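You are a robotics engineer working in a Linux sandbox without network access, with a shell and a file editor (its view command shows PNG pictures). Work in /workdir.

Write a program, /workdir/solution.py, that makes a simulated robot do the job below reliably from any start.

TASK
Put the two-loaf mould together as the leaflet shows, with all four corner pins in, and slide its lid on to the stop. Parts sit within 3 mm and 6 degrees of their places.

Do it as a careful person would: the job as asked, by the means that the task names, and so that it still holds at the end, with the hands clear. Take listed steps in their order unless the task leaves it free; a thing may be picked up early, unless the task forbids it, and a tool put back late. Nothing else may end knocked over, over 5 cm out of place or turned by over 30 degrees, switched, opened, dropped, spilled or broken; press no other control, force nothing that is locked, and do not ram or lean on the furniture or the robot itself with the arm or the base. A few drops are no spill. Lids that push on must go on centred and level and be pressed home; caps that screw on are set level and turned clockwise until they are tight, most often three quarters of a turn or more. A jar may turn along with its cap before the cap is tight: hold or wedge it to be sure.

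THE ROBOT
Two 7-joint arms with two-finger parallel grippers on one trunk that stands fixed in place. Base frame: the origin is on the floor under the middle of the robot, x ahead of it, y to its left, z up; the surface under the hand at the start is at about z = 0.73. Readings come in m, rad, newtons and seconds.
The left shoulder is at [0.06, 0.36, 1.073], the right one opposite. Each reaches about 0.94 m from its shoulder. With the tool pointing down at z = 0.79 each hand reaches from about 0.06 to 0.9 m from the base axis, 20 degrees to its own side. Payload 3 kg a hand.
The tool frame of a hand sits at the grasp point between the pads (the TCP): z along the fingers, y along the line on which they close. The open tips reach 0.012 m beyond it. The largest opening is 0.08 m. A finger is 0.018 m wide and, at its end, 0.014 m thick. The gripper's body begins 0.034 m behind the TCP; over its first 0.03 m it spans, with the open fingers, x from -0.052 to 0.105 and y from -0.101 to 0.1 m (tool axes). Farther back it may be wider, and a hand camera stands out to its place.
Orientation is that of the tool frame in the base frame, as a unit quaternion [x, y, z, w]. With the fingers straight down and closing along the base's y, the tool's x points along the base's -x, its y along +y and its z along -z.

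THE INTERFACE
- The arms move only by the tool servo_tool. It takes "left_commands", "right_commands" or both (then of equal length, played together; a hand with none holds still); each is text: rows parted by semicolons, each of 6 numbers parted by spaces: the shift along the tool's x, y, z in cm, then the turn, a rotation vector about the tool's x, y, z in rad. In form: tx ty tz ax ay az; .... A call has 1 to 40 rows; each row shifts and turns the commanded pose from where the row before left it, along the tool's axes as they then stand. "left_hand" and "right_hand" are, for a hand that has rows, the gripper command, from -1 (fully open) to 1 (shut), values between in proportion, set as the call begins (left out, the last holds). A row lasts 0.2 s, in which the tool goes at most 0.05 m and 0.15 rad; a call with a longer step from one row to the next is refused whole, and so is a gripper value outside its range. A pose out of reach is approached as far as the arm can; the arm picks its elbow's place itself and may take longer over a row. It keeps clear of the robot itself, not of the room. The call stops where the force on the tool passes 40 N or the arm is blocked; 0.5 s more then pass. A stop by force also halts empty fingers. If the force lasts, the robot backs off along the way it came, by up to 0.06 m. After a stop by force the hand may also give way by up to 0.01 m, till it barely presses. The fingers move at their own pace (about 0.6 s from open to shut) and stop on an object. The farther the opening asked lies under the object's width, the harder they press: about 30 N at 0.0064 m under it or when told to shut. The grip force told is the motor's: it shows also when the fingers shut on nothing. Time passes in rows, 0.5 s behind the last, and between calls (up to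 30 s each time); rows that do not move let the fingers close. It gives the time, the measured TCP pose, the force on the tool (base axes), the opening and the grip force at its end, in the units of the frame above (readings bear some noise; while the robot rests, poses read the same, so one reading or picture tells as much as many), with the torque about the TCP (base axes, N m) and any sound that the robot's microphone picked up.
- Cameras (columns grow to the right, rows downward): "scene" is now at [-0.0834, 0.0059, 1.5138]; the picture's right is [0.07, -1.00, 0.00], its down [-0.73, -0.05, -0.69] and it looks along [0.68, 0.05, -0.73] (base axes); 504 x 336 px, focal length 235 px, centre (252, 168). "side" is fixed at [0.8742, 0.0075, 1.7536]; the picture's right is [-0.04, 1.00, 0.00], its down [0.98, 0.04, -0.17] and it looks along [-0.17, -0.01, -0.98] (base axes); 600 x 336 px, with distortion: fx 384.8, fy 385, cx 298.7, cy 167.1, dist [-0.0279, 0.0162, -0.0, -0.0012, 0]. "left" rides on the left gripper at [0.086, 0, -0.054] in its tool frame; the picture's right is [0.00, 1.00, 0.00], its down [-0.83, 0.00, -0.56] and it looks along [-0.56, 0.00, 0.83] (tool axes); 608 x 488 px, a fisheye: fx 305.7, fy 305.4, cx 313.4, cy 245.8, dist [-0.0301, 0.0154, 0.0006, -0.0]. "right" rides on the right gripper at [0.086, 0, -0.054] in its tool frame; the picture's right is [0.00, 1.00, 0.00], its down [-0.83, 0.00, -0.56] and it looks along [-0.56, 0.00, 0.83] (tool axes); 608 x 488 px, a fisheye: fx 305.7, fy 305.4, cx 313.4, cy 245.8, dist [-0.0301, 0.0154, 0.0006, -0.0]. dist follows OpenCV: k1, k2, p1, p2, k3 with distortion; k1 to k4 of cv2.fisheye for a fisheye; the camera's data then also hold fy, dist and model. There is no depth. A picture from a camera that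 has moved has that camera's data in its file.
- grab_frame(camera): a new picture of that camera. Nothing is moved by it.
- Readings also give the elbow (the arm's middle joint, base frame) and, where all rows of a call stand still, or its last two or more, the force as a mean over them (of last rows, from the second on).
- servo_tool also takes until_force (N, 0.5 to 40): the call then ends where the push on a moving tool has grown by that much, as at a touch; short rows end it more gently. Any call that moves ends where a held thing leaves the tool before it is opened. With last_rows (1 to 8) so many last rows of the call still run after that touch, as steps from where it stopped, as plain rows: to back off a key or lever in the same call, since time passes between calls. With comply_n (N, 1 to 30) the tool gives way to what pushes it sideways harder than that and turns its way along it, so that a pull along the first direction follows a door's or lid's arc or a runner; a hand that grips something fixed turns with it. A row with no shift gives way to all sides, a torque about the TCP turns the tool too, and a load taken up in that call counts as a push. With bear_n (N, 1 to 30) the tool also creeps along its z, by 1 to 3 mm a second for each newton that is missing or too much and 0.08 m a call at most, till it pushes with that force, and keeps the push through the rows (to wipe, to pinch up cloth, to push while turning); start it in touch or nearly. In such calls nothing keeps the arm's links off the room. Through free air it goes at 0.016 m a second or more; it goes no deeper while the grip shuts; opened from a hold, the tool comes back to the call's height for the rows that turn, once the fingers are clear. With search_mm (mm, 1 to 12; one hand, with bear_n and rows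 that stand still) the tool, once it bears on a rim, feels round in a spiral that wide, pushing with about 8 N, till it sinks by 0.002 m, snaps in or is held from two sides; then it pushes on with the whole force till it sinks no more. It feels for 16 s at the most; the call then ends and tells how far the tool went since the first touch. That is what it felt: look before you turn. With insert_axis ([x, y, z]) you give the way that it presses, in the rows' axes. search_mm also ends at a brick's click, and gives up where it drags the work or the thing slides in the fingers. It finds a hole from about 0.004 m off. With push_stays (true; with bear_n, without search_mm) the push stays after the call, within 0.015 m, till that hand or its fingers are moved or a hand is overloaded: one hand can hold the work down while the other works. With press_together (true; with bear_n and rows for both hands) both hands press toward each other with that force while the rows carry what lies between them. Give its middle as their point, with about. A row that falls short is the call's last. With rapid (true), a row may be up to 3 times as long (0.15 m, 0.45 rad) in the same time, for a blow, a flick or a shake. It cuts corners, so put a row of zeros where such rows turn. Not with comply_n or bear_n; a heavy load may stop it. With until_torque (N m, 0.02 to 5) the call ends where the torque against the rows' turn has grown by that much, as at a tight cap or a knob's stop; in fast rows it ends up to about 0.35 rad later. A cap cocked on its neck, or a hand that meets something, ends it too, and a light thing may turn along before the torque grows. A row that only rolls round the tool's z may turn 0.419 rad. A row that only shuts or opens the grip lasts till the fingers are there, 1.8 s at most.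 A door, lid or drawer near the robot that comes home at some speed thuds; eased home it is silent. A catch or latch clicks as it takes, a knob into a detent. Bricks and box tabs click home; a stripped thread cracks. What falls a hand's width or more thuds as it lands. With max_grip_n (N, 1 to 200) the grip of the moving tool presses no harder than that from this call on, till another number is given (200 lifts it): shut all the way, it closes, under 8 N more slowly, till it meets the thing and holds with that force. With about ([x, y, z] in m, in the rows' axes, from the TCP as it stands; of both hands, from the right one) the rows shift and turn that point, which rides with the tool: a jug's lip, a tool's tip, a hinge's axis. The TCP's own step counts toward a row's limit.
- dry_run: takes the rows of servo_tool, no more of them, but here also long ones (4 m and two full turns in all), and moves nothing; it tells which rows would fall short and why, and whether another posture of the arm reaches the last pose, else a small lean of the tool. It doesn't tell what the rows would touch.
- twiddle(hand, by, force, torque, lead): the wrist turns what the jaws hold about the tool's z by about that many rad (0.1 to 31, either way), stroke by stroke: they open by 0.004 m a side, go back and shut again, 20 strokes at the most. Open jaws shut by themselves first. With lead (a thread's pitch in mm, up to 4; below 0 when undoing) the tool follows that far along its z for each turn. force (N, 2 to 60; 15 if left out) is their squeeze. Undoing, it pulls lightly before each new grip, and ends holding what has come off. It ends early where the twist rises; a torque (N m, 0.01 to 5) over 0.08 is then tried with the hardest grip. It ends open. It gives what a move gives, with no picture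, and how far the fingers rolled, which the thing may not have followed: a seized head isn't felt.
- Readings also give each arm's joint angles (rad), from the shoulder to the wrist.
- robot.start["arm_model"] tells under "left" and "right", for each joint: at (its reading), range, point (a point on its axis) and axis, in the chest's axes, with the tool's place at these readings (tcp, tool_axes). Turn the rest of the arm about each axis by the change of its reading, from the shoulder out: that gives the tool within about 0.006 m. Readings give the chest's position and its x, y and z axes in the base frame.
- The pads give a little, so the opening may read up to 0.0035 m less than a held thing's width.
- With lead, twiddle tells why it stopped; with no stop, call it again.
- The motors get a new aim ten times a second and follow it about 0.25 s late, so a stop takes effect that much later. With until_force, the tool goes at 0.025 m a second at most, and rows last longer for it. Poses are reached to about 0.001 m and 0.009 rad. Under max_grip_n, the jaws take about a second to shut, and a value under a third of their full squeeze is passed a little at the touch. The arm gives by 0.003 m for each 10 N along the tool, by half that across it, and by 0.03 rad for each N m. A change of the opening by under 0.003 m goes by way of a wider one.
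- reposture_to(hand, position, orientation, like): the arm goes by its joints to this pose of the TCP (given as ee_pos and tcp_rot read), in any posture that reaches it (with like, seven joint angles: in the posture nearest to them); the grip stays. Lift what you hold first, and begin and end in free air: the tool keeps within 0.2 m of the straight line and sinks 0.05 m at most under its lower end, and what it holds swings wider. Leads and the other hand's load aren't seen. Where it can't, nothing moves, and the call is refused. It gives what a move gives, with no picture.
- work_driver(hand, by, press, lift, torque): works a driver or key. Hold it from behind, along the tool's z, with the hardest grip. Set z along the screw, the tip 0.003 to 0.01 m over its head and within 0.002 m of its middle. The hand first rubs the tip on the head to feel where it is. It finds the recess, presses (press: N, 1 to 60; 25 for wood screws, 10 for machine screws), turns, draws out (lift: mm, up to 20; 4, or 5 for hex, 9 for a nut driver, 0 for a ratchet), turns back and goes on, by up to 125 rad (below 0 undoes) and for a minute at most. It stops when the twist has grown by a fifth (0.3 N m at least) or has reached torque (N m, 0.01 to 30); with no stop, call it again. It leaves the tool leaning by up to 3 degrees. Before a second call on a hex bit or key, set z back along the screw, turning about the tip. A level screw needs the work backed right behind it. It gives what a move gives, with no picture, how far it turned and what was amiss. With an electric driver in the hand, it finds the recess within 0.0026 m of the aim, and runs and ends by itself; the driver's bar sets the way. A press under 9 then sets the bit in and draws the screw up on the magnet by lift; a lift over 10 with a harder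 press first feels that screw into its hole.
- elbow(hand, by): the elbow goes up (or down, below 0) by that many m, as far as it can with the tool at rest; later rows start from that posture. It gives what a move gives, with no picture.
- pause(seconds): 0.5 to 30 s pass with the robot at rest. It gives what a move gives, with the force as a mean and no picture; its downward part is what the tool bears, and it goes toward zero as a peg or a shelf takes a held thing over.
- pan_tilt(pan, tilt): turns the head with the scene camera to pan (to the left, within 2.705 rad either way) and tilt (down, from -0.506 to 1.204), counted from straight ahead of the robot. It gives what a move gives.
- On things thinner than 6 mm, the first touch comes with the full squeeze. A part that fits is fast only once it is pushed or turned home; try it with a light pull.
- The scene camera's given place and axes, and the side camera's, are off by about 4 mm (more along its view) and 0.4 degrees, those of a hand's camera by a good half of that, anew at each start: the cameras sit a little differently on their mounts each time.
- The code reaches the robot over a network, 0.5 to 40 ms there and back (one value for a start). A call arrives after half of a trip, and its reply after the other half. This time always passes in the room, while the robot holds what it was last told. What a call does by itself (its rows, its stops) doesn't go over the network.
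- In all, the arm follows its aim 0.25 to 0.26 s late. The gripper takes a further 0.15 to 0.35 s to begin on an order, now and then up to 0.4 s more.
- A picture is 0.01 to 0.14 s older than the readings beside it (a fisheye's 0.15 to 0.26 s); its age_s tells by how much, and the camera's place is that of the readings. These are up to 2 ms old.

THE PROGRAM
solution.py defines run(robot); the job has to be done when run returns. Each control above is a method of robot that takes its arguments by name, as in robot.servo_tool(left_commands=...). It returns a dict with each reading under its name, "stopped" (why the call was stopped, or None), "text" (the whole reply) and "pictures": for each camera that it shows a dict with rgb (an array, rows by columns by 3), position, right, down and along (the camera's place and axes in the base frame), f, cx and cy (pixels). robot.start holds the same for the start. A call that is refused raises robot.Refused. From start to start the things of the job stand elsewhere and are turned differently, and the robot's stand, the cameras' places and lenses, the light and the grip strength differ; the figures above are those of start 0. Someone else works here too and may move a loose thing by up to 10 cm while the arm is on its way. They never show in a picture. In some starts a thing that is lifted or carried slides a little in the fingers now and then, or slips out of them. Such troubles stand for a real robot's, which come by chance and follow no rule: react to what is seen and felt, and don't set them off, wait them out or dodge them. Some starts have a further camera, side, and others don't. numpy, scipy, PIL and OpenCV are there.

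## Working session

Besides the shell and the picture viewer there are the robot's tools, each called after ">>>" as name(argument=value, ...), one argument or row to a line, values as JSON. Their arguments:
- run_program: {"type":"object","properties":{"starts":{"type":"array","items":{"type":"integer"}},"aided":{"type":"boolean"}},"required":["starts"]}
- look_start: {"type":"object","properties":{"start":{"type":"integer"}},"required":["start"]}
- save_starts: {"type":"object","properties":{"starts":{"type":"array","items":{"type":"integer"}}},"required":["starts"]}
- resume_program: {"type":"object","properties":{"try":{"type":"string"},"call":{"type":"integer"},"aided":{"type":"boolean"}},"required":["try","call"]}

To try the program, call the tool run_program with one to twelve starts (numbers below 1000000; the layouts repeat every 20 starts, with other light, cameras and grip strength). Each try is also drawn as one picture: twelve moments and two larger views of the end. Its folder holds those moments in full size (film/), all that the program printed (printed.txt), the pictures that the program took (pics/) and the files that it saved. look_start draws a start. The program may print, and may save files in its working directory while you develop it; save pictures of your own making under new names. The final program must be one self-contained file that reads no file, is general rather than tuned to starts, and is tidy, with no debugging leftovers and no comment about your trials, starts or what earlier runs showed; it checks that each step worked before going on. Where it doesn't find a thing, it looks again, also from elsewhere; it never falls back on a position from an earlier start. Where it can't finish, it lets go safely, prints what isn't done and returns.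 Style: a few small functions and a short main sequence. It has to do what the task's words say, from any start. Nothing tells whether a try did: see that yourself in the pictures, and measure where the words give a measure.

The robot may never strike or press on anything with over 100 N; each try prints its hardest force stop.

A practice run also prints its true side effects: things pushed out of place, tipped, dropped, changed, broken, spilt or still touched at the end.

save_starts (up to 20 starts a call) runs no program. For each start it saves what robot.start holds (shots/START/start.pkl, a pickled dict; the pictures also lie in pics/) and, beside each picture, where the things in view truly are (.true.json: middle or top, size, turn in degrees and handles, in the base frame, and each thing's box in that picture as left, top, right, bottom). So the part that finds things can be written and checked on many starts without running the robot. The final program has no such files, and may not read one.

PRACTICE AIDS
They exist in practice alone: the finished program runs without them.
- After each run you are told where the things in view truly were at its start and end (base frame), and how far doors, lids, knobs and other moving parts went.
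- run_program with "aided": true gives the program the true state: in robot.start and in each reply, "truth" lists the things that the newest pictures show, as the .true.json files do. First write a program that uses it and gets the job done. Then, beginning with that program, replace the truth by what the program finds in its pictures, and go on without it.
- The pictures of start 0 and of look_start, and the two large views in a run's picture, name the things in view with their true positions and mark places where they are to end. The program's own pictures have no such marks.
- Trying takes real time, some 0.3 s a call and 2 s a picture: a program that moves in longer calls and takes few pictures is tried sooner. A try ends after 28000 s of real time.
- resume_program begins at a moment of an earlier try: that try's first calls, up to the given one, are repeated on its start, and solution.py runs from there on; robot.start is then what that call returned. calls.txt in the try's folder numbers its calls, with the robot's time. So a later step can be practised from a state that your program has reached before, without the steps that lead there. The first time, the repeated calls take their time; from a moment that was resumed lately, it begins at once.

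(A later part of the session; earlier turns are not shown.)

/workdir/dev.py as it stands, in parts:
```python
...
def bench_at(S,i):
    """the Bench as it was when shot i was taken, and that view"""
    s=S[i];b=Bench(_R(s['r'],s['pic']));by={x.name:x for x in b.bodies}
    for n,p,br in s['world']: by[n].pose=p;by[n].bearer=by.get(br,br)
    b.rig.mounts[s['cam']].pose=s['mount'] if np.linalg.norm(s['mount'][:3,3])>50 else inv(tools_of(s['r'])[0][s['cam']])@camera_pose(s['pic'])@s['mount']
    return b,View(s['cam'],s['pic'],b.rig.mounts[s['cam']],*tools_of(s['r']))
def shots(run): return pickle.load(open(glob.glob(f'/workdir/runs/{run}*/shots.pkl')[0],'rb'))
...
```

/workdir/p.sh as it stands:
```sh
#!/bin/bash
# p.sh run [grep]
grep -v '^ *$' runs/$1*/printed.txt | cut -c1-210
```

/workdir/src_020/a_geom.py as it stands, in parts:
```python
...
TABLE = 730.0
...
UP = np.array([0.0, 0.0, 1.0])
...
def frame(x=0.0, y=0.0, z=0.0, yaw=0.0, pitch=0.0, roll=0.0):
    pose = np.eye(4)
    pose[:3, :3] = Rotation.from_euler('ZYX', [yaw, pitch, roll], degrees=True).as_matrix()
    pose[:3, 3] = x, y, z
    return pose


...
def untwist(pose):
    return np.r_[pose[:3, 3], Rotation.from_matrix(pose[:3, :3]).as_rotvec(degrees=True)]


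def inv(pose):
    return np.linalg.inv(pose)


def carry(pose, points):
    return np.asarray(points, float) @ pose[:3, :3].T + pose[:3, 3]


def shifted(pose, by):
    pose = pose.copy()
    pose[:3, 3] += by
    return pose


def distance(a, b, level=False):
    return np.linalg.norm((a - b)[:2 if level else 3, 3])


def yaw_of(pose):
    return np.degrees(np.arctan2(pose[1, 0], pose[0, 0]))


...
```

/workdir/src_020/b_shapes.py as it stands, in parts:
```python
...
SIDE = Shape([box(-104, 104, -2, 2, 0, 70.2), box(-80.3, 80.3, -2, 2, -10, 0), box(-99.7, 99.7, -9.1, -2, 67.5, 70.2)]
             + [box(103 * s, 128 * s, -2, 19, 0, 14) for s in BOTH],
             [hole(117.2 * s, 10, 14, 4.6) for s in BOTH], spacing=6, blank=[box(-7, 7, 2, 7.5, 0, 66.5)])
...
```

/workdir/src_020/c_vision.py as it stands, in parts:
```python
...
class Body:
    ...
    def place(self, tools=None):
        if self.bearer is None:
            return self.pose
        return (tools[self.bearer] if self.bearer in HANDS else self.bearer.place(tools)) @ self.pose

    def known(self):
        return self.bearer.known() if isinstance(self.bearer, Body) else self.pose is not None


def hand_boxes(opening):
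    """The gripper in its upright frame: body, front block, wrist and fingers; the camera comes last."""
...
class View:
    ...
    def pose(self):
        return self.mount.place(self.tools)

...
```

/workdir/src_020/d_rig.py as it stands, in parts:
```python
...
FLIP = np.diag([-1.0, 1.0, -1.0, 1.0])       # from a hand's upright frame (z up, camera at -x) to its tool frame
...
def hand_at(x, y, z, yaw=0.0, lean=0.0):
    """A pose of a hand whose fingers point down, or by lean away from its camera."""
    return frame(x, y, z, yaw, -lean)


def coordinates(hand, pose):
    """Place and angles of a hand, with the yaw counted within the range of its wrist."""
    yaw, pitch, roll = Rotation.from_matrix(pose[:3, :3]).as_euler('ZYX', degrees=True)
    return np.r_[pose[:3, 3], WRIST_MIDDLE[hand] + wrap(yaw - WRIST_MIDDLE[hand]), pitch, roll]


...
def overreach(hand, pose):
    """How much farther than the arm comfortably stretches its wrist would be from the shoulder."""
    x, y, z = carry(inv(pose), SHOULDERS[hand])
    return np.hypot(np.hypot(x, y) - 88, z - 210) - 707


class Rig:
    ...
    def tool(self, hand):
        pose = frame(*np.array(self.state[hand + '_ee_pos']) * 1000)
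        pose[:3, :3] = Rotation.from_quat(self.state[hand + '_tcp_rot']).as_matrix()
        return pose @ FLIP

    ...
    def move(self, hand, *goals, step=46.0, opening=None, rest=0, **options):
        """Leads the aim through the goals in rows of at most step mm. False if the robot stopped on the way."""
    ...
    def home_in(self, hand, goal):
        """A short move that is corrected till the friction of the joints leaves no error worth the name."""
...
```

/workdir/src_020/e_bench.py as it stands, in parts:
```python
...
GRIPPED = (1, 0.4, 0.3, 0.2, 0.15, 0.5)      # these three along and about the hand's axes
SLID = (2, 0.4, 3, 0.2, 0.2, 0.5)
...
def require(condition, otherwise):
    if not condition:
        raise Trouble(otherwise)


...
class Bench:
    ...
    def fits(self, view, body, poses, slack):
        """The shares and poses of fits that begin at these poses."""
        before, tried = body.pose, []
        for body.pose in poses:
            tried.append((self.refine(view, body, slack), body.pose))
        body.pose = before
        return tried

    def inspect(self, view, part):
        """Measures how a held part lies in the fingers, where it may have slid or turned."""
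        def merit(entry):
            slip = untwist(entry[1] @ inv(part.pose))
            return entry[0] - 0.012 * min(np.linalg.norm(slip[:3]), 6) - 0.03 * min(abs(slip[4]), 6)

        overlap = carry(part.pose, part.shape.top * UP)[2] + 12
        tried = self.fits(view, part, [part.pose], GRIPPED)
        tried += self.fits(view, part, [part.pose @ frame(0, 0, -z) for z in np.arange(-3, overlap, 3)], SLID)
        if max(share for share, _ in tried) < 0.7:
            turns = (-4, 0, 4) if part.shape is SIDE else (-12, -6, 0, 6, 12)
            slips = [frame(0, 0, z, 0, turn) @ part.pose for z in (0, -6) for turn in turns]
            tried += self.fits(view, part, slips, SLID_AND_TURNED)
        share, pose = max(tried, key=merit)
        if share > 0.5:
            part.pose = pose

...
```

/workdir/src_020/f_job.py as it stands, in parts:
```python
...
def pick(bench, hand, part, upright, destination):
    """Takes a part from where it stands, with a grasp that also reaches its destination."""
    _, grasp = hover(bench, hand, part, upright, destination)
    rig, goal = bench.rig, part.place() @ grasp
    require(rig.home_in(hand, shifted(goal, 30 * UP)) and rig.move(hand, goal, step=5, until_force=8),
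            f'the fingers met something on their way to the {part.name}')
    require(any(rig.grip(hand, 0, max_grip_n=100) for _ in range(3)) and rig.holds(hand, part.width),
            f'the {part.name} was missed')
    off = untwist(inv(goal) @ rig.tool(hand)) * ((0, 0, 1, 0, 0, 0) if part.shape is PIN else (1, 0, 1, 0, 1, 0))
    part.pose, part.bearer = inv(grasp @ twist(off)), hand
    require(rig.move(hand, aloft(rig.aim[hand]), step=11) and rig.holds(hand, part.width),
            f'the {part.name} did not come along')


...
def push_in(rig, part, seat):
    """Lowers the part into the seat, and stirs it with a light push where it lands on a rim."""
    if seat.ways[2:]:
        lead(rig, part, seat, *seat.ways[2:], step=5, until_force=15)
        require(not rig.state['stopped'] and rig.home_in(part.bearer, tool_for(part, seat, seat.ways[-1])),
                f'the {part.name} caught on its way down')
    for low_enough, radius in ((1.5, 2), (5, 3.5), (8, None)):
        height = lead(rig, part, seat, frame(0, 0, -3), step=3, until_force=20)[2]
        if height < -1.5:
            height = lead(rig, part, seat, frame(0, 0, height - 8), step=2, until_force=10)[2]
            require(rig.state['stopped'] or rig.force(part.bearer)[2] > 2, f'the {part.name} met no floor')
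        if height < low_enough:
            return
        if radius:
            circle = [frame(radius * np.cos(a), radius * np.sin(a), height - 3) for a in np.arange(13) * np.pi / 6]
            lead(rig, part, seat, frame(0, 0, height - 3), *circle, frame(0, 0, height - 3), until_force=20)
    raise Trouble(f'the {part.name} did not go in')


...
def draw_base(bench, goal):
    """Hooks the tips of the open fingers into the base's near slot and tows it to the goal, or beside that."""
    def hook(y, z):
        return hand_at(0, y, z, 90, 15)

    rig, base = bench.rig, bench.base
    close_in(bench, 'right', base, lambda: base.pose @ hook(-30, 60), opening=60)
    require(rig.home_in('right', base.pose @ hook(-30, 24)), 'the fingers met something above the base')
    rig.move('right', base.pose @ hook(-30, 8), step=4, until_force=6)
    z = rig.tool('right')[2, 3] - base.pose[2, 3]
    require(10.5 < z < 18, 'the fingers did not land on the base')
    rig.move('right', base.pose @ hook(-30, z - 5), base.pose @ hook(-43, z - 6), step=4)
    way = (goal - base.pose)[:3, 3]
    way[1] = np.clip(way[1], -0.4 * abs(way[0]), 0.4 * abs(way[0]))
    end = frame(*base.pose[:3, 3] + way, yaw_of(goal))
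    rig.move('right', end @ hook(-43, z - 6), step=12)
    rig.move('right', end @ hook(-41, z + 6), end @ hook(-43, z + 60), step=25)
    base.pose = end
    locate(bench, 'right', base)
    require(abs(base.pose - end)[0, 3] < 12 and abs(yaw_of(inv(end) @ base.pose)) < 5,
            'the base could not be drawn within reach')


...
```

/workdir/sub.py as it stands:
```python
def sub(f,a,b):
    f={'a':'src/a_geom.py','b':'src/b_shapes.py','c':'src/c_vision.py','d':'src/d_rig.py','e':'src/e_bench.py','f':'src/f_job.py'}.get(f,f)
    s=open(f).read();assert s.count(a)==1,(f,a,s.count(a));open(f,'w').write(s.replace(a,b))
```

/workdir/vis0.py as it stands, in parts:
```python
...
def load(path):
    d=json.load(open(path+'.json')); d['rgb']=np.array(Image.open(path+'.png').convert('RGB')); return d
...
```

```bash
cd /workdir && for s in 49 50; do ./p.sh 020_start$s | awk '/make_room/{f=1} f&&/install/{exit} f' | grep -v refine | cut -c1-220 | sed -n 8,40p; echo; done
```

```text
  #15 t26/36 l [629.2 -49.5 787.5 -3.1 -14.1 -0.1] e[-0.5 0.8 0.0|-0.2 -0.1 -0.1] F[0.0 -0.8 -0.2] T[0.02 0.02 0.03] w62.0 g0 
  #16 t27/37 l [629.5 -50.5 787.6 -3.1 -14.1 -0.1] e[-0.2 -0.2 0.1|-0.2 -0.1 -0.1] F[0.3 0.7 -0.2] T[-0.03 -0.03 0.00] w62.0 g0 
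  #17 t29/39 l [630.6 -51.1 757.7 -2.6 -14.0 -0.1] e[0.9 -0.8 0.2|0.2 -0.0 -0.1] F[0.1 0.3 -0.5] T[0.02 0.00 -0.04] w62.0 g0 
  #18 t30/43 l [630.2 -51.1 757.7 -2.6 -14.0 -0.1] e[0.5 -0.8 0.2|0.2 -0.0 -0.1] F[-2.1 0.6 2.7] T[0.73 -0.47 0.18] w44.0 g44 
  #19 t34/49 l [628.4 -51.5 909.3 -2.7 -13.6 -0.0] e[-1.3 -1.2 -0.7|0.2 0.4 -0.0] F[-0.6 -0.1 -2.9] T[0.01 0.04 -0.01] w44.0 g44 
  #20 t36/53 l [658.9 228.4 910.0 -0.0 -13.8 0.4] e[-1.7 -1.6 0.0|-0.0 0.2 0.4] F[-0.3 -1.0 -3.7] T[0.06 -0.03 0.07] w44.0 g44 
  #21 t38/57 l [661.8 231.5 890.3 0.1 -13.9 -0.2] e[1.2 1.5 0.6|0.1 0.1 -0.2] F[0.2 -0.1 -2.6] T[0.00 0.00 0.01] w44.0 g44 
  #22 t41/63 r [787.6 -79.7 910.2 5.5 -14.4 -0.0] e[2.5 -1.0 0.2|-0.2 0.6 -0.0] F[-0.3 0.0 0.8] T[0.05 0.03 0.00] w60.0 g0 
  #23 t46/71 r [785.2 -77.6 804.5 6.0 -15.2 0.0] e[0.1 1.1 -1.5|0.3 -0.2 0.0] F[0.0 0.0 0.5] T[-0.03 0.00 -0.02] w60.0 g0 
  shot 3 right #25
      TRUE black sliding lid [661. 231. 880.] yaw -90.0 tilt 0
  #26 t49/80 r [786.3 -77.0 768.8 6.0 -15.2 0.0] e[0.4 1.3 -1.2|0.4 -0.2 0.0] F[0.2 -0.9 0.4] T[-0.01 0.00 0.02] w60.0 g0 
  #27 t50/81 r [785.4 -78.2 769.7 5.6 -15.2 -0.0] e[-0.5 0.1 -0.3|-0.1 -0.2 -0.0] F[0.3 -0.5 -0.3] T[0.00 -0.02 0.01] w60.0 g0 
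  #28 t51/84 r [785.6 -78.8 760.4 5.6 -15.2 -0.0] e[-0.3 -0.5 6.4|-0.1 -0.2 -0.0] F[-0.3 0.2 -0.5] T[-0.02 0.01 0.00] w60.0 g0 stopped in row 5 (right hand): touch
  #29 t52/87 r [787.5 -78.6 760.2 5.6 -15.1 -0.0] e[14.5 1.0 5.8|-0.1 -0.1 -0.0] F[-1.8 -0.1 1.9] T[0.01 0.01 -0.02] w60.0 g0 stopped in row 3 (right hand): the force on the tool passed its limit at 40 N (the r
  #30 t56/94 r [588.5 -65.2 753.9 -0.3 -15.6 0.2] e[-0.5 0.9 -0.5|-0.3 -0.6 0.2] F[-0.9 0.8 -0.3] T[0.01 -0.04 -0.01] w60.0 g0 
  #31 t58/97 r [587.9 -65.7 821.1 -0.3 -15.5 0.1] e[-1.1 0.4 0.7|-0.3 -0.5 0.1] F[0.7 -0.4 0.2] T[0.04 0.00 0.01] w60.0 g0 
  shot 4 right #33
  #34 t61/105 r [560.2 -67.2 979.1 -0.1 -0.2 0.3] e[-1.8 -1.1 -0.9|-0.1 -0.2 0.3] F[0.9 -0.3 -0.4] T[0.03 0.01 0.00] w60.0 g0 
  shot 5 right #36
  !TROUBLE the base could not be drawn within reach
  #37 t64/113 r [560.8 -65.8 1009.7 -0.1 -0.2 0.3] e[0.6 1.4 0.6|0.0 0.0 0.0] F[0.6 -0.7 1.1] T[-0.01 0.01 -0.01] w60.0 g0 
  #38 t66/116 r [784.8 -79.4 911.1 5.6 -14.9 -0.3] e[0.2 -0.5 1.1|0.4 0.1 -0.3] F[0.1 1.2 1.3] T[0.00 0.02 -0.01] w60.0 g0 
  #39 t71/124 r [784.5 -79.5 804.7 5.0 -15.1 0.2] e[-0.1 -0.6 -1.3|-0.3 -0.1 0.2] F[0.6 -0.2 -0.2] T[-0.01 -0.04 -0.05] w60.0 g0 
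  shot 6 right #41
  #42 t74/131 r [785.7 -77.9 769.6 5.0 -15.1 0.2] e[1.0 0.5 -0.4|-0.4 -0.1 0.2] F[-1.1 0.0 1.0] T[0.00 0.04 0.01] w60.0 g0 
  #43 t75/133 r [784.0 -78.1 769.2 5.4 -15.1 0.2] e[-0.7 0.3 -0.8|0.0 -0.1 0.2] F[-0.3 -0.3 0.4] T[-0.03 0.00 -0.01] w60.0 g0 
  #44 t76/134 r [785.2 -78.2 769.0 5.4 -15.0 0.2] e[0.5 0.2 -1.0|0.0 0.0 0.2] F[-0.2 -0.6 -0.4] T[0.02 0.02 -0.01] w60.0 g0 
  #45 t77/137 r [786.1 -78.2 760.1 5.5 -15.1 -0.1] e[1.4 0.2 6.1|0.1 -0.1 -0.1] F[0.2 -1.2 0.3] T[0.02 0.02 0.02] w60.0 g0 stopped in row 5 (right hand): touch
  #46 t79/141 r [772.9 -79.5 758.7 5.4 -15.1 -0.0] e[1.1 0.1 4.6|0.1 -0.1 -0.0] F[1.6 -0.6 5.5] T[0.01 -0.02 -0.03] w60.0 g0 
  #47 t83/150 r [590.7 -66.2 758.8 -0.4 -15.1 0.0] e[1.7 -0.1 4.7|-0.4 -0.1 0.0] F[4.2 -1.2 6.2] T[-0.04 -0.03 0.01] w60.0 g0 
  #48 t84/154 r [588.2 -65.3 820.3 -0.2 -14.9 -0.1] e[-0.8 0.8 0.2|-0.2 0.1 -0.1] F[-0.7 0.5 -0.6] T[0.02 -0.02 0.02] w60.0 g0 
  shot 7 right #50

  #14 t27/34 l [647.1 -115.4 787.1 -4.2 -13.8 0.0] e[-0.4 -0.1 -0.4|-0.3 0.2 0.0] F[0.6 -0.1 -0.2] T[0.00 -0.01 0.01] w62.1 g0 
  #15 t29/35 l [647.4 -115.6 756.4 -4.2 -13.8 0.0] e[-0.1 -0.3 -1.1|-0.3 0.2 0.0] F[-0.8 -0.4 0.0] T[0.00 -0.06 0.00] w62.1 g0 
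  #16 t31/39 l [647.2 -115.2 756.5 -4.0 -13.9 0.0] e[-0.3 0.1 -1.0|-0.2 0.1 0.0] F[-1.3 -0.2 1.6] T[0.53 -0.14 0.16] w43.9 g27 
  #17 t34/46 l [648.6 -114.6 908.5 -4.0 -13.7 0.0] e[1.1 0.7 -1.5|-0.2 0.3 0.0] F[0.5 -0.2 -3.0] T[-0.02 0.03 0.01] w43.9 g27 
  #18 t37/51 l [661.9 231.5 913.6 0.2 -13.8 -0.1] e[2.2 1.5 3.6|0.2 0.1 -0.1] F[-0.4 0.2 -3.1] T[0.03 -0.07 0.04] w43.9 g28 
  #19 t38/54 l [658.5 229.9 884.6 -0.4 -13.8 0.0] e[-1.2 -0.1 -3.9|-0.4 0.1 0.0] F[-0.1 0.9 -2.7] T[-0.01 0.00 0.01] w43.9 g27 
  #20 t42/62 r [785.5 -75.5 908.5 -7.1 -15.0 0.1] e[-0.1 1.4 -1.5|0.1 0.0 0.1] F[0.7 0.4 -0.1] T[-0.04 -0.01 -0.03] w60.2 g0 
  #21 t48/73 r [785.4 -77.6 806.4 -7.4 -15.0 -0.3] e[-0.2 -0.7 0.4|-0.2 0.0 -0.3] F[-1.0 0.8 0.8] T[0.00 -0.02 0.03] w60.2 g0 
  shot 3 right #23
      TRUE black sliding lid [658. 229. 876.] yaw -90.0 tilt 0
  #24 t52/82 r [786.6 -78.8 771.0 -7.4 -15.0 -0.2] e[0.8 -2.1 1.0|-0.2 0.0 -0.2] F[0.0 0.9 0.1] T[0.03 -0.02 0.00] w60.2 g0 
  #25 t52/83 r [786.6 -76.5 770.0 -7.4 -15.0 -0.2] e[0.8 0.2 0.0|-0.2 0.0 -0.2] F[-0.8 0.4 0.6] T[0.00 -0.01 -0.01] w60.2 g0 
  #26 t54/86 r [785.7 -77.3 770.6 -7.1 -15.0 0.1] e[-0.1 -0.6 0.6|0.1 0.0 0.1] F[0.4 0.7 -0.8] T[0.04 0.00 0.03] w60.2 g0 
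  #27 t55/89 r [785.9 -75.6 760.1 -7.1 -14.8 -0.0] e[0.1 1.1 6.1|0.1 0.2 -0.0] F[0.3 1.3 0.6] T[-0.01 0.01 -0.03] w60.2 g0 stopped in row 5 (right hand): touch
  #28 t57/94 r [774.1 -76.2 758.9 -6.9 -15.3 -0.1] e[1.2 -1.1 4.8|0.2 -0.3 -0.1] F[0.7 -0.9 5.5] T[-0.18 0.00 0.01] w60.5 g0 
  #29 t60/103 r [646.0 -70.1 760.3 -1.8 -16.1 -0.1] e[57.0 -4.6 6.2|-1.8 -1.1 -0.1] F[-0.2 -0.1 -0.3] T[-0.01 0.01 -0.02] w60.0 g0 stopped in row 13 (right hand): the force on the tool passed its limit at 40 N 
  #30 t62/107 r [587.1 -66.2 821.3 -0.1 -15.1 0.1] e[-1.9 -0.7 1.2|-0.1 -0.1 0.1] F[-0.7 0.4 -0.3] T[0.01 0.01 0.01] w60.0 g0 
  shot 4 right #32
      TRUE black mould base [691. -68. 738.] yaw -93.0 tilt 0
  !TROUBLE the base could not be drawn within reach
  #33 t65/113 r [588.1 -66.9 851.0 -0.3 -15.1 0.1] e[-0.9 -1.4 0.9|-0.3 -0.1 0.1] F[-0.7 -0.7 0.1] T[-0.01 0.00 -0.01] w60.0 g0 
  #34 t66/116 r [660.2 -67.1 911.3 -3.0 -14.9 0.0] e[-1.8 -0.5 1.3|0.3 0.1 0.0] F[-0.8 0.4 0.0] T[-0.01 -0.01 0.01] w60.0 g0 
  #35 t71/125 r [663.5 -65.8 804.7 -3.3 -15.1 -0.0] e[1.5 0.8 -1.3|-0.1 -0.1 -0.0] F[0.3 -0.2 -0.3] T[0.03 0.01 0.00] w60.0 g0 
  shot 5 right #37
  #38 t75/133 r [661.5 -66.3 769.9 -2.9 -15.1 0.0] e[0.1 0.9 -0.1|0.0 -0.1 0.0] F[-0.2 0.6 -0.5] T[0.02 -0.01 -0.01] w60.0 g0 
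  #39 t76/135 r [661.5 -66.3 769.9 -2.9 -15.1 0.0] e[0.1 0.9 -0.1|0.0 -0.1 0.0] F[0.3 -0.9 1.0] T[0.00 0.00 0.00] w60.0 g0 
  #40 t76/136 r [661.6 -67.6 769.8 -2.9 -15.1 0.0] e[0.2 -0.4 -0.2|0.0 -0.1 0.0] F[0.2 0.0 0.5] T[-0.02 -0.01 0.03] w60.0 g0 
  #41 t78/138 r [662.4 -67.0 760.4 -3.0 -15.2 0.1] e[1.0 0.2 6.4|-0.1 -0.2 0.1] F[0.4 0.0 0.2] T[-0.04 0.02 -0.03] w60.0 g0 stopped in row 5 (right hand): touch
  #42 t80/143 r [651.2 -66.4 759.4 -3.2 -15.1 -0.0] e[2.7 0.1 5.0|-0.3 -0.1 -0.0] F[1.9 1.1 3.7] T[0.02 0.22 -0.05] w59.9 g0 
  #43 t81/147 r [590.8 -65.1 758.5 -0.2 -15.2 0.0] e[1.8 0.4 4.1|-0.2 -0.2 0.0] F[3.3 -0.3 7.6] T[0.13 -0.06 -0.03] w59.8 g0 
  #44 t82/150 r [590.0 -63.4 821.4 -0.1 -14.7 -0.5] e[1.0 2.1 1.0|-0.1 0.3 -0.5] F[-0.2 -0.3 -0.1] T[0.04 0.00 0.03] w60.1 g0 
  shot 6 right #46
      TRUE black mould base [631. -64. 738.] yaw -90.0 tilt 0
```

```bash
cd /workdir && python3 - <<'E'
from sub import sub
sub('e','''        overlap = carry(part.pose, part.shape.top * UP)[2] + 12
        tried = self.fits(view, part, [part.pose], GRIPPED)
        tried += self.fits(view, part, [part.pose @ frame(0, 0, -z) for z in np.arange(-3, overlap, 3)], SLID)
        if max(share for share, _ in tried) < 0.7:
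            turns = (-4, 0, 4) if part.shape is SIDE else (-12, -6, 0, 6, 12)
            slips = [frame(0, 0, z, 0, turn) @ part.pose for z in (0, -6) for turn in turns]
''','''        overlap = carry(part.pose, part.shape.top * UP)[2] + 12
        firm = np.array([0.35 if part.shape is SIDE else 1, 1, 1, 1, 1, 1])     # a side shows few crosswise edges
        tried = self.fits(view, part, [part.pose], firm * GRIPPED)
        tried += self.fits(view, part, [part.pose @ frame(0, 0, -z) for z in np.arange(-3, overlap, 3)], firm * SLID)
        if part.shape is not SIDE and max(share for share, _ in tried) < 0.7:
            slips = [frame(0, 0, z, 0, turn) @ part.pose for z in (0, -6) for turn in (-12, -6, 0, 6, 12)]
''')
sub('f','((1.5, 2), (5, 3.5), (8, None))','((1.5, 2), (5.5, 3.5), (5.5, None))')
sub('f','''    rig.move('right', base.pose @ hook(-30, z - 5), base.pose @ hook(-43, z - 6), step=4)
    way = (goal - base.pose)[:3, 3]
    way[1] = np.clip(way[1], -0.4 * abs(way[0]), 0.4 * abs(way[0]))
    end = frame(*base.pose[:3, 3] + way, yaw_of(goal))
    rig.move('right', end @ hook(-43, z - 6), step=12)
    rig.move('right', end @ hook(-41, z + 6), end @ hook(-43, z + 60), step=25)
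    base.pose = end
''','''    way = (goal - base.pose)[:3, 3]
    way[1] = np.clip(way[1], -0.4 * abs(way[0]), 0.4 * abs(way[0]))
    end = frame(*base.pose[:3, 3] + way, yaw_of(goal))
    if rig.move('right', base.pose @ hook(-30, z - 5), base.pose @ hook(-43, z - 6), step=4):
        rig.move('right', end @ hook(-43, z - 6), step=12)
        towed = rig.aim['right'] @ inv(hook(-43, z - 6))
        base.pose = frame(*towed[:2, 3], end[2, 3], yaw_of(towed))
    rig.move('right', base.pose @ hook(-41, z + 6), base.pose @ hook(-43, z + 60), step=25)
''')
sub('f','''    require(rig.home_in(hand, shifted(goal, 30 * UP)) and rig.move(hand, goal, step=5, until_force=8),
            f'the fingers met something on their way to the {part.name}')
''','''    if rig.home_in(hand, shifted(goal, 30 * UP)):
        rig.move(hand, goal, step=5, until_force=8)
    require(distance(rig.tool(hand), goal) < 4, f'the fingers met something on their way to the {part.name}')
''')
E
ls runs/020_start52 runs/020_start52/film | head -40; cat res.py; tail -c 1500 runs/020_start52/calls.txt; ./p.sh 020_start52 | grep -v refine | tail -45 | cut -c1-200
```

```text
runs/020_start52:
calls.txt
film
film.png
pics
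printed.txt
shots.pkl
solution.py

runs/020_start52/film:
00_0s.png
01_27s.png
02_50s.png
03_70s.png
04_93s.png
05_122s.png
06_154s.png
07_195s.png
08_244s.png
09_286s.png
10_357s.png
11_438s.png
# res.py RUN: last logged line per start
import glob,sys
for d in sorted(glob.glob(f'runs/{sys.argv[1]}*')):
    t=open(d+'/printed.txt').read()
    print(d[5:],[l[:100] for l in t.split('\n') if l.startswith(('Stopped','EXC'))])
 s servo_tool
187 323.6 s servo_tool
188 326.4 s servo_tool
189 330.4 s servo_tool
190 334.3 s servo_tool
191 335.6 s pause
192 335.7 s grab_frame
193 337.6 s servo_tool
194 338.3 s servo_tool
195 339.0 s servo_tool
196 342.6 s servo_tool
197 344.1 s servo_tool
198 345.8 s servo_tool
199 347.2 s pause
200 347.2 s grab_frame
201 351.0 s servo_tool
202 353.9 s servo_tool
203 355.2 s pause
204 355.2 s grab_frame
205 357.4 s servo_tool
206 358.1 s servo_tool
207 358.8 s servo_tool
208 359.5 s servo_tool
209 360.3 s servo_tool
210 362.2 s servo_tool
211 363.3 s servo_tool
212 366.2 s servo_tool
213 369.6 s servo_tool
214 372.5 s servo_tool
215 373.8 s pause
216 373.8 s grab_frame
217 375.8 s servo_tool
218 376.5 s servo_tool
219 380.0 s servo_tool
220 381.1 s servo_tool
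221 382.8 s servo_tool
222 384.1 s pause
223 384.2 s grab_frame
224 388.0 s servo_tool
225 390.9 s servo_tool
226 392.2 s pause
227 392.2 s grab_frame
228 394.3 s servo_tool
229 395.0 s servo_tool
230 395.7 s servo_tool
231 397.6 s servo_tool
232 398.8 s servo_tool
233 401.5 s servo_tool
234 405.2 s servo_tool
235 406.3 s servo_tool
236 407.6 s servo_tool
237 412.2 s servo_tool
238 413.5 s pause
239 413.5 s grab_frame
240 417.7 s servo_tool
241 420.8 s servo_tool
242 422.1 s pause
243 422.1 s grab_frame
244 425.0 s servo_tool
245 426.3 s pause
246 426.3 s grab_frame
247 428.6 s servo_tool
248 429.9 s pause
249 429.9 s grab_frame
250 433.1 s servo_tool
251 434.4 s pause
252 434.4 s grab_frame
253 438.3 s servo_tool
      TRUE brass corner pin [602.  72. 830.] yaw 0.0 tilt 0
  HELD pin 2 [-0.53 -0.05 -0.48 -0.02 -0.    0.  ]
  #217 t376/663 r [601.7 75.2 833.2 90.2 -0.2 0.2] e[1.4 0.5 0.5|0.4 -0.2 0.1] F[0.4 -0.1 -0.7] T[-0.02 0.01 0.03] w15.3 g33 
  #218 t376/664 r [600.7 75.1 833.1 90.2 -0.2 0.2] e[0.4 0.4 0.4|0.4 -0.2 0.2] F[-0.1 0.3 -0.9] T[0.01 0.01 -0.01] w15.3 g33 
  #219 t380/672 r [600.6 75.1 791.0 89.7 -0.1 -0.2] e[0.3 0.4 2.3|-0.1 -0.1 -0.3] F[-0.5 -1.1 2.2] T[-0.02 0.02 -0.01] w15.3 g33 
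   lead [ 0.47 -0.39 -0.68]
  #220 t381/675 r [600.5 74.9 789.8 89.7 -0.1 -0.2] e[0.2 0.2 1.1|-0.1 -0.1 -0.3] F[0.5 0.2 1.4] T[-0.03 0.00 0.03] w32.2 g0 
  #221 t383/676 r [599.7 74.7 849.9 89.7 -0.1 -0.2] e[-0.6 0.0 1.2|-0.1 -0.1 -0.3] F[0.5 0.0 0.2] T[-0.02 0.01 0.00] w32.2 g0 
  shot 29 right #223
      TRUE brass corner pin [601.  73. 770.] yaw 0.0 tilt 1
   sight pin 2 ok
== install pin 3
  #224 t388/682 r [848.3 -291.2 909.0 -9.5 0.4 0.1] e[3.0 2.8 -1.0|0.0 0.4 0.1] F[-0.8 1.1 0.6] T[-0.03 -0.03 0.00] w32.2 g0 
  #225 t391/685 r [844.3 -296.1 851.7 -9.3 -0.1 -0.2] e[-1.0 -2.1 -0.3|0.3 -0.1 -0.2] F[0.1 -0.3 -0.5] T[0.01 0.00 0.01] w32.2 g0 
  shot 30 right #227
  #228 t394/690 r [843.5 -295.7 821.6 -9.3 -0.0 -0.2] e[-1.3 -1.5 -0.4|0.0 -0.0 -0.2] F[-0.4 0.0 1.0] T[0.01 -0.01 0.01] w32.2 g0 
  #229 t395/691 r [845.3 -295.5 821.4 -9.3 -0.1 -0.2] e[0.5 -1.3 -0.6|0.0 -0.1 -0.2] F[-0.3 0.7 0.2] T[-0.02 -0.06 0.00] w32.2 g0 
  #230 t396/692 r [844.2 -294.3 822.2 -9.3 -0.1 -0.2] e[-0.6 -0.1 0.2|0.0 -0.1 -0.2] F[1.0 0.0 0.4] T[0.00 -0.03 -0.01] w32.2 g0 
  #231 t398/694 r [844.1 -293.5 791.5 -9.3 -0.0 -0.2] e[-0.7 0.7 -0.5|0.0 -0.0 -0.2] F[0.0 0.0 0.2] T[-0.01 0.02 0.01] w32.2 g0 
  #232 t399/696 r [844.1 -293.4 791.5 -9.3 -0.0 -0.2] e[-0.7 0.8 -0.5|0.0 -0.0 -0.2] F[0.4 0.1 -0.9] T[-0.04 -0.02 0.01] w15.3 g33 
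  #233 t402/701 r [844.2 -294.9 909.7 -9.3 -0.0 -0.3] e[-0.6 -0.7 -0.3|0.0 -0.0 -0.3] F[-0.3 -0.3 -1.5] T[0.01 0.02 0.01] w15.3 g33 
  #234 t405/708 r [666.5 -161.0 908.6 90.5 0.2 -0.5] e[-1.5 -0.4 -1.4|0.6 0.2 -0.5] F[0.0 -1.0 -0.5] T[0.02 -0.02 -0.01] w0.0 g22 stopped in row 14 (right hand): the held thing left the tool heard: th
  !TROUBLE the right hand was stopped on its way
== recover pin 3
  #235 t406/709 r [666.5 -161.0 908.6 90.5 0.2 -0.5] e[0.0 0.0 0.0|0.0 0.0 0.0] F[0.5 -0.1 0.0] T[0.03 0.00 -0.05] w32.0 g0 
  #236 t408/710 r [666.6 -162.0 948.6 90.4 0.2 -0.5] e[0.1 -1.0 0.0|-0.1 -0.0 0.0] F[-0.2 1.1 0.1] T[0.00 0.03 0.03] w32.0 g0 
  #237 t412/715 r [666.9 -160.6 850.3 90.0 -0.2 0.1] e[-1.1 -0.0 -0.7|0.1 -0.2 0.1] F[-0.7 -0.5 -0.4] T[0.00 -0.01 -0.02] w32.0 g0 
  shot 31 right #239
      TRUE brass corner pin [ 712. -289.  738.] yaw 145.0 tilt 90
   sight pin 3 !NO
  #240 t418/723 r [844.9 -290.4 910.0 -9.8 0.1 -0.0] e[0.1 3.8 0.0|-0.5 0.1 -0.0] F[0.1 0.1 0.8] T[0.00 0.03 0.02] w32.0 g0 
  #241 t421/726 r [843.0 -296.3 853.1 -9.1 0.1 -0.1] e[-1.8 -2.1 1.1|0.2 0.1 -0.1] F[0.7 -0.6 0.1] T[0.00 -0.01 0.01] w32.0 g0 
  shot 32 right #243
   sight pin 3 !NO
  #244 t425/732 r [697.0 -298.4 977.8 0.3 -0.1 0.1] e[-3.0 -3.9 -2.2|0.3 -0.1 0.1] F[-0.5 1.2 0.8] T[0.01 -0.02 0.02] w32.0 g0 
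  shot 33 right #246
   sight pin 3 !NO
  #247 t429/738 r [701.6 -225.0 981.0 0.3 -0.1 -0.2] e[1.6 -0.5 1.0|0.3 -0.1 -0.2] F[0.6 0.8 0.4] T[0.02 -0.01 0.00] w32.0 g0 
  shot 34 right #249
  #250 t433/744 r [703.1 -360.8 979.9 -0.2 -0.1 0.1] e[3.1 3.7 -0.1|-0.2 -0.1 0.1] F[0.3 0.0 -0.4] T[-0.01 -0.03 0.00] w32.0 g0 
  shot 35 right #252
  !TROUBLE the pin 3 is lost
Stopped: the pin 3 is lost. Not in place: pin 3, pin 4, divider, lid
== withdraw
  #253 t438/752 r [466.2 -426.1 989.4 -0.2 0.1 0.1] e[-3.8 -6.1 -0.6|-0.2 0.1 0.1] F[1.1 0.2 0.0] T[-0.02 -0.04 0.02] w32.0 g0 
```

```bash
cd /workdir && cat mont.py && python3 - <<'E'
from dev import *
ims=[]
for run,ii in (('020_start52',(31,33,34)),('019_start36',(19,20,21))):
    S=shots(run)
    for i in ii: ims.append(S[i]['pic']['rgb'])
im=np.vstack([np.hstack(ims[:3]),np.hstack(ims[3:])])
cv2.imwrite('o.png',im[...,::-1])
E
```

```text
import sys
from PIL import Image
def mont(files,out,cols=2,scale=1.5,rot=False,crop=None):
    ims=[Image.open(f).convert('RGB') if isinstance(f,str) else Image.fromarray(f) for f in files]
    if crop: ims=[i.crop(crop) for i in ims]
    if rot: ims=[i.rotate(180) for i in ims]
    ims=[i.resize((int(i.width*scale),int(i.height*scale)),Image.LANCZOS) for i in ims]
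    w=max(i.width for i in ims);h=max(i.height for i in ims)
    W=Image.new('RGB',(w*cols,h*((len(ims)+cols-1)//cols)))
    for k,i in enumerate(ims): W.paste(i,((k%cols)*w,(k//cols)*h))
    W.save(out)
```

View /workdir/o.png

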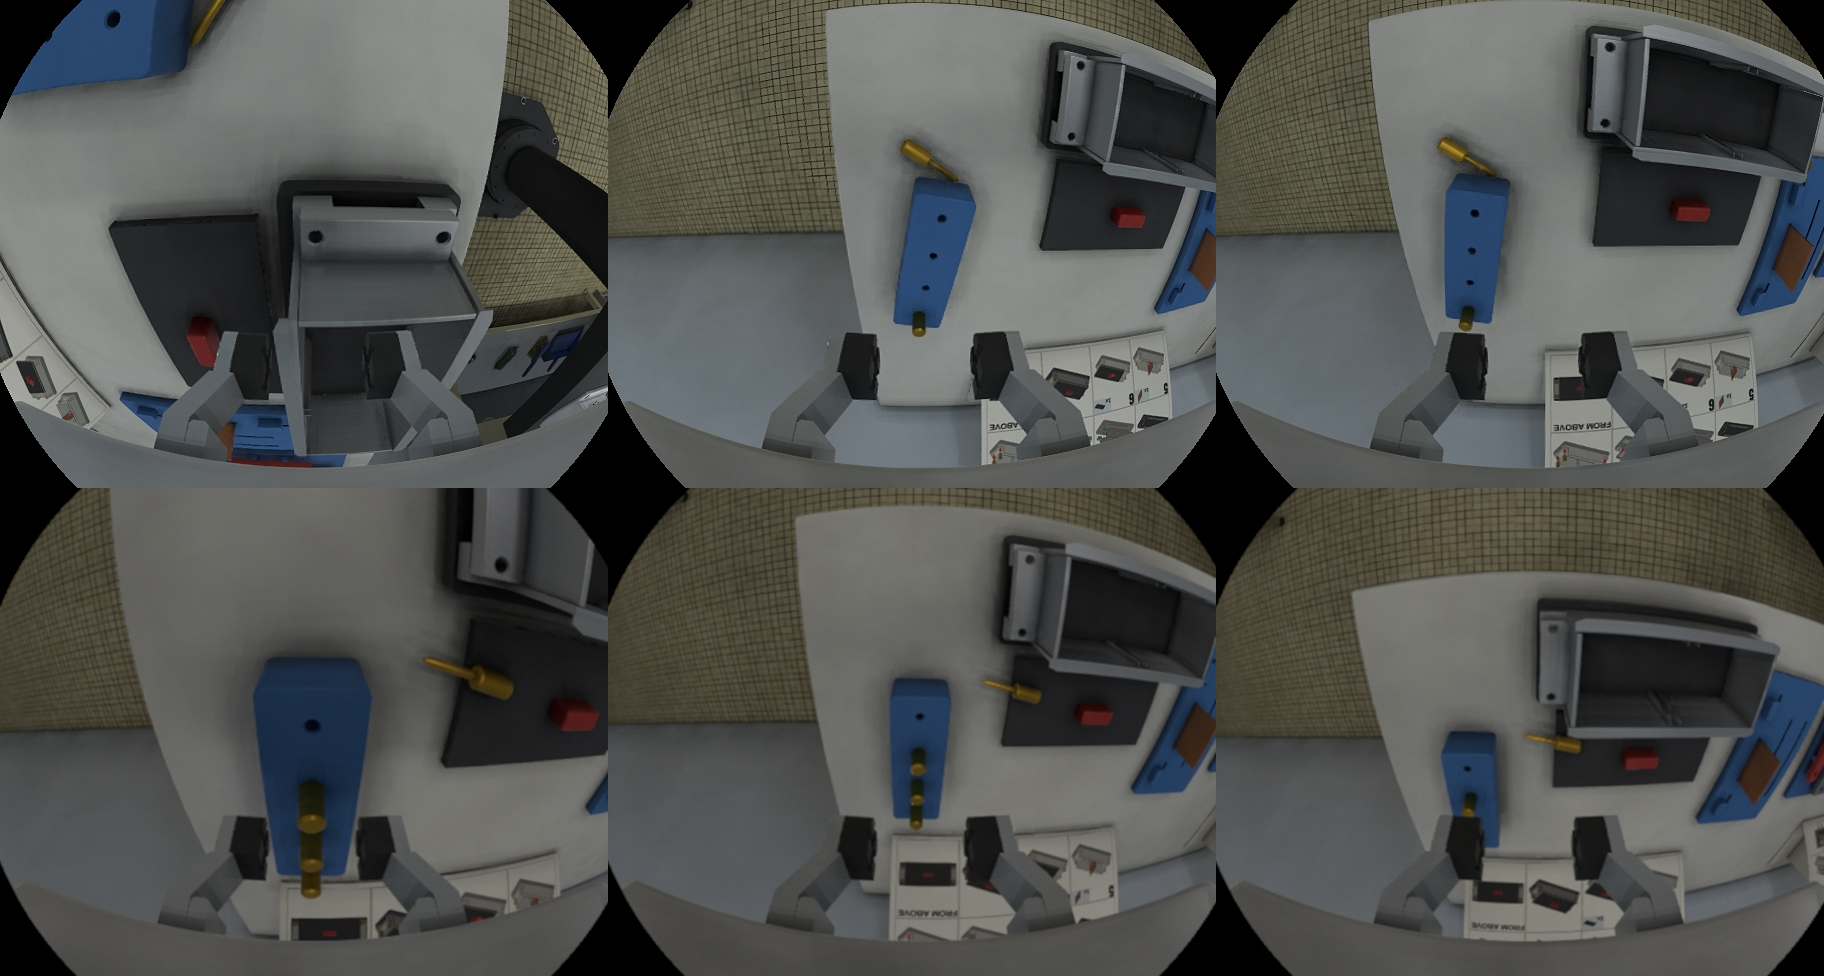

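```bash
cd /workdir && python3 - <<'E'
import pickle,numpy as np
s=pickle.load(open('shots/0/start.pkl','rb'))
m=s['arm_model']['right']
for k,v in m.items() if isinstance(m,dict) else enumerate(m):
    if isinstance(v,list) and isinstance(v[0],dict):
        for j in v: print(j)
    else: print(k,v)
E
python3 - <<'E'
from dev import *
import re
for d in sorted(glob.glob('runs/0[12][089]_start*')):
    try: S=shots(d[5:])
    except Exception as e: continue
    w={n:p for n,p,b in S[-1]['world']}
    if w['pin holder'] is None: continue
    h=w['pin holder'];b=w['base']
    print(d[5:],'holder',h[:2,3].round(),round(yaw_of(h)),'hole1',carry(h,(-67.5,0,0))[:2].round(),'base',b[:2,3].round())
E
```

```text
at [0.19775, -0.01239, 0.0733, 2.16316, 0.00105, 0.99082, 0.2707]
range [[-2.86234, 2.86234], [-1.72788, 1.72788], [-2.86234, 2.86234], [0.10472, 3.03687], [-2.86234, 2.86234], [-0.57596, 3.12414], [-3.64774, 2.07694]]
point [[0.06, -0.36, 0.0], [0.06, -0.36, 0.0], [0.0562, -0.3608, 0.316], [0.1357, -0.3387, 0.317], [0.4887, -0.2407, 0.1756], [0.4887, -0.2407, 0.1756], [0.5735, -0.2172, 0.0686]]
axis [[0.0, 0.0, 1.0], [-0.1965, 0.9805, 0.0], [-0.0121, -0.0024, 0.9999], [-0.2677, 0.9635, -0.0009], [0.8061, 0.2234, -0.548], [-0.2671, 0.9637, 0.0], [0.0, 0.0, -1.0]]
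slides [False, False, False, False, False, False, False]
tcp [0.5735, -0.2172, -0.0314]
tool_axes [[-1.0, 0.0003, 0.0], [0.0003, 1.0, 0.0], [0.0, 0.0, -1.0]]
010_start0 holder [ 771. -277.] 1 hole1 [ 703. -279.] base [632. -71.]
010_start3 holder [ 727. -297.] 4 hole1 [ 660. -302.] base [632. -35.]
010_start4 holder [ 830. -293.] 3 hole1 [ 763. -297.] base [633. -60.]
018_start10 holder [ 687. -294.] -11 hole1 [ 621. -281.] base [631. -65.]
018_start21 holder [ 743. -304.] -17 hole1 [ 679. -285.] base [631. -56.]
018_start23 holder [ 726. -297.] 4 hole1 [ 659. -302.] base [631. -40.]
018_start24 holder [ 830. -292.] 3 hole1 [ 763. -296.] base [632. -60.]
018_start25 holder [ 679. -303.] 1 hole1 [ 611. -305.] base [631. -65.]
018_start27 holder [ 678. -290.] 3 hole1 [ 610. -294.] base [632. -32.]
018_start28 holder [ 649. -272.] 29 hole1 [ 590. -305.] base [631. -42.]
018_start30 holder [ 687. -292.] -12 hole1 [ 621. -278.] base [632. -65.]
018_start31 holder [ 695. -330.] 1 hole1 [ 628. -331.] base [632. -30.]
018_start32 holder [ 822. -290.] -10 hole1 [ 756. -279.] base [630. -42.]
018_start33 holder [ 695. -291.] 0 hole1 [ 627. -292.] base [628. -41.]
018_start34 holder [ 681. -295.] -2 hole1 [ 614. -292.] base [633. -29.]
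019_start28 holder [ 649. -271.] 29 hole1 [ 590. -304.] base [632. -45.]
019_start31 holder [ 695. -330.] 1 hole1 [ 627. -331.] base [631. -53.]
019_start33 holder [ 694. -291.] 0 hole1 [ 627. -291.] base [635. -42.]
019_start34 holder [ 681. -295.] -2 hole1 [ 614. -292.] base [630. -28.]
019_start35 holder [ 743. -310.] 16 hole1 [ 678. -329.] base [629. -71.]
019_start36 holder [ 824. -267.] -2 hole1 [ 756. -265.] base [632. -55.]
019_start37 holder [ 741. -330.] -2 hole1 [ 673. -328.] base [631. -46.]
019_start38 holder [ 738. -283.] 8 hole1 [ 672. -292.] base [633. -43.]
019_start39 holder [ 730. -325.] -2 hole1 [ 663. -322.] base [629. -47.]
019_start40 holder [ 771. -277.] 1 hole1 [ 704. -278.] base [632. -65.]
019_start41 holder [ 744. -305.] -16 hole1 [ 679. -286.] base [630. -56.]
019_start42 holder [ 783. -318.] 7 hole1 [ 716. -326.] base [633. -73.]
020_start36 holder [ 824. -266.] -2 hole1 [ 757. -264.] base [631. -55.]
020_start43 holder [ 727. -296.] 4 hole1 [ 659. -301.] base [632. -34.]
020_start44 holder [ 830. -292.] 3 hole1 [ 762. -296.] base [632. -57.]
020_start45 holder [ 679. -302.] 1 hole1 [ 611. -303.] base [632. -66.]
020_start46 holder [ 697. -302.] 6 hole1 [ 630. -309.] base [631. -34.]
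020_start47 holder [ 677. -290.] 3 hole1 [ 609. -294.] base [631. -36.]
020_start48 holder [ 665. -266.] 21 hole1 [ 602. -290.] base [633. -39.]
020_start49 holder [ 785. -285.] 12 hole1 [ 719. -299.] base [631. -70.]
020_start50 holder [ 687. -292.] -12 hole1 [ 621. -279.] base [630. -65.]
020_start51 holder [ 695. -330.] 0 hole1 [ 627. -330.] base [631. -39.]
020_start52 holder [ 823. -292.] -8 hole1 [ 756. -282.] base [633. -44.]
020_start53 holder [ 695. -291.] 0 hole1 [ 627. -292.] base [631. -39.]
```

```bash
cd /workdir && cat > ik.py <<'E'
from dev import *
from scipy.optimize import least_squares
s=pickle.load(open('shots/0/start.pkl','rb'));m=s['arm_model']['right']
at=np.array(m['at']);R=np.array(m['range']);P=np.array(m['point'])*1000+[0,0,1073];A=np.array(m['axis'])
T0=np.eye(4);T0[:3,3]=np.array(m['tcp'])*1000+[0,0,1073];T0[:3,:3]=np.array(m['tool_axes']).T;T0=T0@FLIP
def fk(q):
    T=np.eye(4)
    for d,p,a in zip(q-at,P,A):
        M=np.eye(4);M[:3,:3]=cv2.Rodrigues(a/np.linalg.norm(a)*d)[0];M[:3,3]=p-M[:3,:3]@p;T=T@M
    return T@T0
def ik(G,q0):
    f=lambda q:np.r_[untwist(inv(G)@fk(q))*[1,1,1,3,3,3],1.0*(q-q0),0.5*((q-R.mean(1))/(R[:,1]-R[:,0])*2)**4]
    r=least_squares(f,np.clip(q0,R[:,0]+1e-3,R[:,1]-1e-3),bounds=(R[:,0],R[:,1]),max_nfev=30);return r.x,np.linalg.norm(r.fun[:6])
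def follow(q,*G):
    w=0
    for g in G:
        a,b=coordinates('right',fk(q)),np.array(g,float)
        for c in np.linspace(a,b,14)[1:]: q,e=ik(frame(*c),q);w=max(w,e)
    return q,w,e
if __name__=='__main__':
    print(np.degrees(R).round().tolist())
    for x in (600,680,763):
        for yaw in (-135,-120,-105,-90,-60,180,210,240):
            q,w,e=follow(at,(x,-290,910,np.clip(yaw,-60,180),0,0),(x,-290,910,yaw,70,0),(x,-290,790,yaw,70,0))
            print(x,yaw,np.degrees(q).round(),round(w,1),round(e,1))
E
python3 ik.py
```

```text
[[-164.0, 164.0], [-99.0, 99.0], [-164.0, 164.0], [6.0, 174.0], [-164.0, 164.0], [-33.0, 179.0], [-209.0, 119.0]]
600 -135 [-164.   99.   -8.  174.  164.   39.  119.] 378.7 319.6
600 -120 [-164.   99.   -8.  174.  164.   41.  119.] 382.5 321.3
600 -105 [-15.  39.   5. 121.  85.  67.  22.] 0.0 0.0
600 -90 [-16.  43.   5. 113.  69.  74.  26.] 0.0 0.0
600 -60 [-14.  54.   6.  91.  43.  92.  29.] 0.0 0.0
600 180 [ 94.  99. -59. 141.  15. -33. -90.] 57.9 54.9
600 210 [ -63.   76.   42.  130.  -61.  -33. -209.] 39.9 39.9
600 240 [ -81.   95.   54.  127.  -90.   -2. -209.] 24.6 24.6
680 -135 [-110.   99.   50.  151.  164.   43.  119.] 426.4 426.4
680 -120 [-103.   99.   53.  145.  164.   40.  119.] 417.7 417.7
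680 -105 [-18.  47.  10. 106.  80.  64.  31.] 0.0 0.0
680 -90 [-18.  52.  10.  95.  65.  74.  35.] 0.0 0.0
680 -60 [-15.  68.   9.  64.  41. 100.  40.] 0.0 0.0
680 180 [ 80.  99. -65. 126.   9. -33. -92.] 49.4 49.4
680 210 [ -53.   77.   44.  118.  -53.  -33. -209.] 24.3 24.3
680 240 [ -73.   99.   60.  115.  -86.    3. -209.] 33.5 33.5
763 -135 [-81.  99.  65. 125. 164.  41. 119.] 449.5 449.5
763 -120 [-80.  99.  65. 120. 164.  31. 119.] 440.2 440.2
763 -105 [-18.  58.  14.  86.  73.  62.  42.] 0.0 0.0
763 -90 [-17.  65.  12.  71.  59.  76.  47.] 0.0 0.0
763 -60 [-22.  95.  55.  27.   0. 102.  60.] 22.8 22.8
763 180 [ 65.  99. -69. 108.   5. -33. -95.] 37.4 37.4
763 210 [ -43.   80.   44.  103.  -45.  -33. -209.] 4.5 4.5
763 240 [ -62.   99.   64.  101.  -79.    4. -209.] 46.3 46.3
```

```bash
cd /workdir && cat > mc.py <<'E'
from dev import *
import itertools
rng=np.random.default_rng(0)
C=2.0;X0,Y0=400,-560
def hmap(b,margin):
    xs,ys=np.arange(X0,1100,C),np.arange(Y0,300,C)
    H=np.full((len(xs),len(ys)),TABLE,np.float32)
    for body in b.bodies:
        if body.known():
            pose=body.place()
            for lo,hi in body.shape.boxes:
                q=carry(pose,[(lo[0],lo[1],hi[2]),(hi[0],lo[1],hi[2]),(hi[0],hi[1],hi[2]),(lo[0],hi[1],hi[2])])
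                L=np.zeros_like(H);cv2.fillConvexPoly(L,np.round((q[:,1::-1]-(Y0,X0))/C).astype(np.int32),float(q[0,2]));H=np.maximum(H,L)
    return cv2.dilate(H,np.ones((2*margin+1,)*2)) if margin else H
def at(H,p): return H[((p[...,0]-X0)/C).round().astype(int),((p[...,1]-Y0)/C).round().astype(int)]
def pts(boxes): return np.concatenate([np.stack(np.meshgrid(*[np.linspace(l,h,int((h-l)/s)+2) for l,h,s in zip(lo,hi,(6,6,30))]),-1).reshape(-1,3) for lo,hi in boxes])
HB=hand_boxes(24);HB[3:5,0,2]=-10;HP=pts(HB)
res=[]
for d in sorted(glob.glob('runs/019_start*'))[:12]:
    S=shots(d[5:]);i=[i for i,s in enumerate(S) if dict((n,br) for n,p,br in s['world'])['pin 1']=='right'][0]
    for k in range(4):
        b,v=bench_at(S,i);pins=b.parts[4:8]
        for j,p in enumerate(pins): s=p.seat if j<k else p.home;p.pose,p.bearer=s.pose,s.bearer
        pins[k].pose=pins[k].bearer=None
        H0,H1=hmap(b,0),hmap(b,1)
        a,e=pins[k].home.place()[:2,3],pins[k].seat.place()[:2,3];n=0
        while n<12:
            c=a+(e-a)/np.linalg.norm(e-a)*rng.uniform(0,150)+rng.normal(0,40,2);yaw=rng.uniform(-180,180)
            if c[0]<560 or c[1]<-378: continue
            F=frame(*c,0,yaw);z=at(H0,F[:3,3]);F[2,3]=z+7.8
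            if z>750 or at(H0,carry(F,[(x,y,0) for x in (-14,0,14) for y in (-7,0,7)])).max()>z+1 or at(H0,carry(F,[(x,0,0) for x in (20,30,40,54)])).max()>z+5: continue
            n+=1
            def free(t,l):
                g=F@hand_at(0,0,0,t,l)@frame(0,0,6.5)
                q=carry(g,HP);return (q[:,2]>at(H1,q)).all() and -92<coordinates('right',g)[3]<212 and overreach('right',g)<0
            T=(0,15,-15,30,-30);T2=T+(45,-45)
            res.append((free(0,10),any(free(t,10) for t in T),any(free(t,10) for t in T2),
              any(free(t,10) or free(180+t,-25) for t in T),any(free(t,10) or free(180+t,-25) for t in T2),
              any(free(t+u,l) for t in T for u in (0,180) for l in (10,0,-12,-25)),any(free(t+u,l) for t in T2 for u in (0,180) for l in (10,0,-12,-25)),
              any(free(t,l) for t in range(0,360,15) for l in (10,0,-12,-25))))
print(len(res),np.mean(res,0))
E
time python3 mc.py
```

```text
Traceback (most recent call last):
  File "/workdir/mc.py", line 20, in <module>
    S=shots(d[5:]);i=[i for i,s in enumerate(S) if dict((n,br) for n,p,br in s['world'])['pin 1']=='right'][0]
                     ~~~~~~~~~~~~~~~~~~~~~~~~~~~~~~~~~~~~~~~~~~~~~~~~~~~~~~~~~~~~~~~~~~~~~~~~~~~~~~~~~~~~~~^^^
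IndexError: list index out of range

real	0m13.868s
user	0m12.976s
sys	0m1.042s
```

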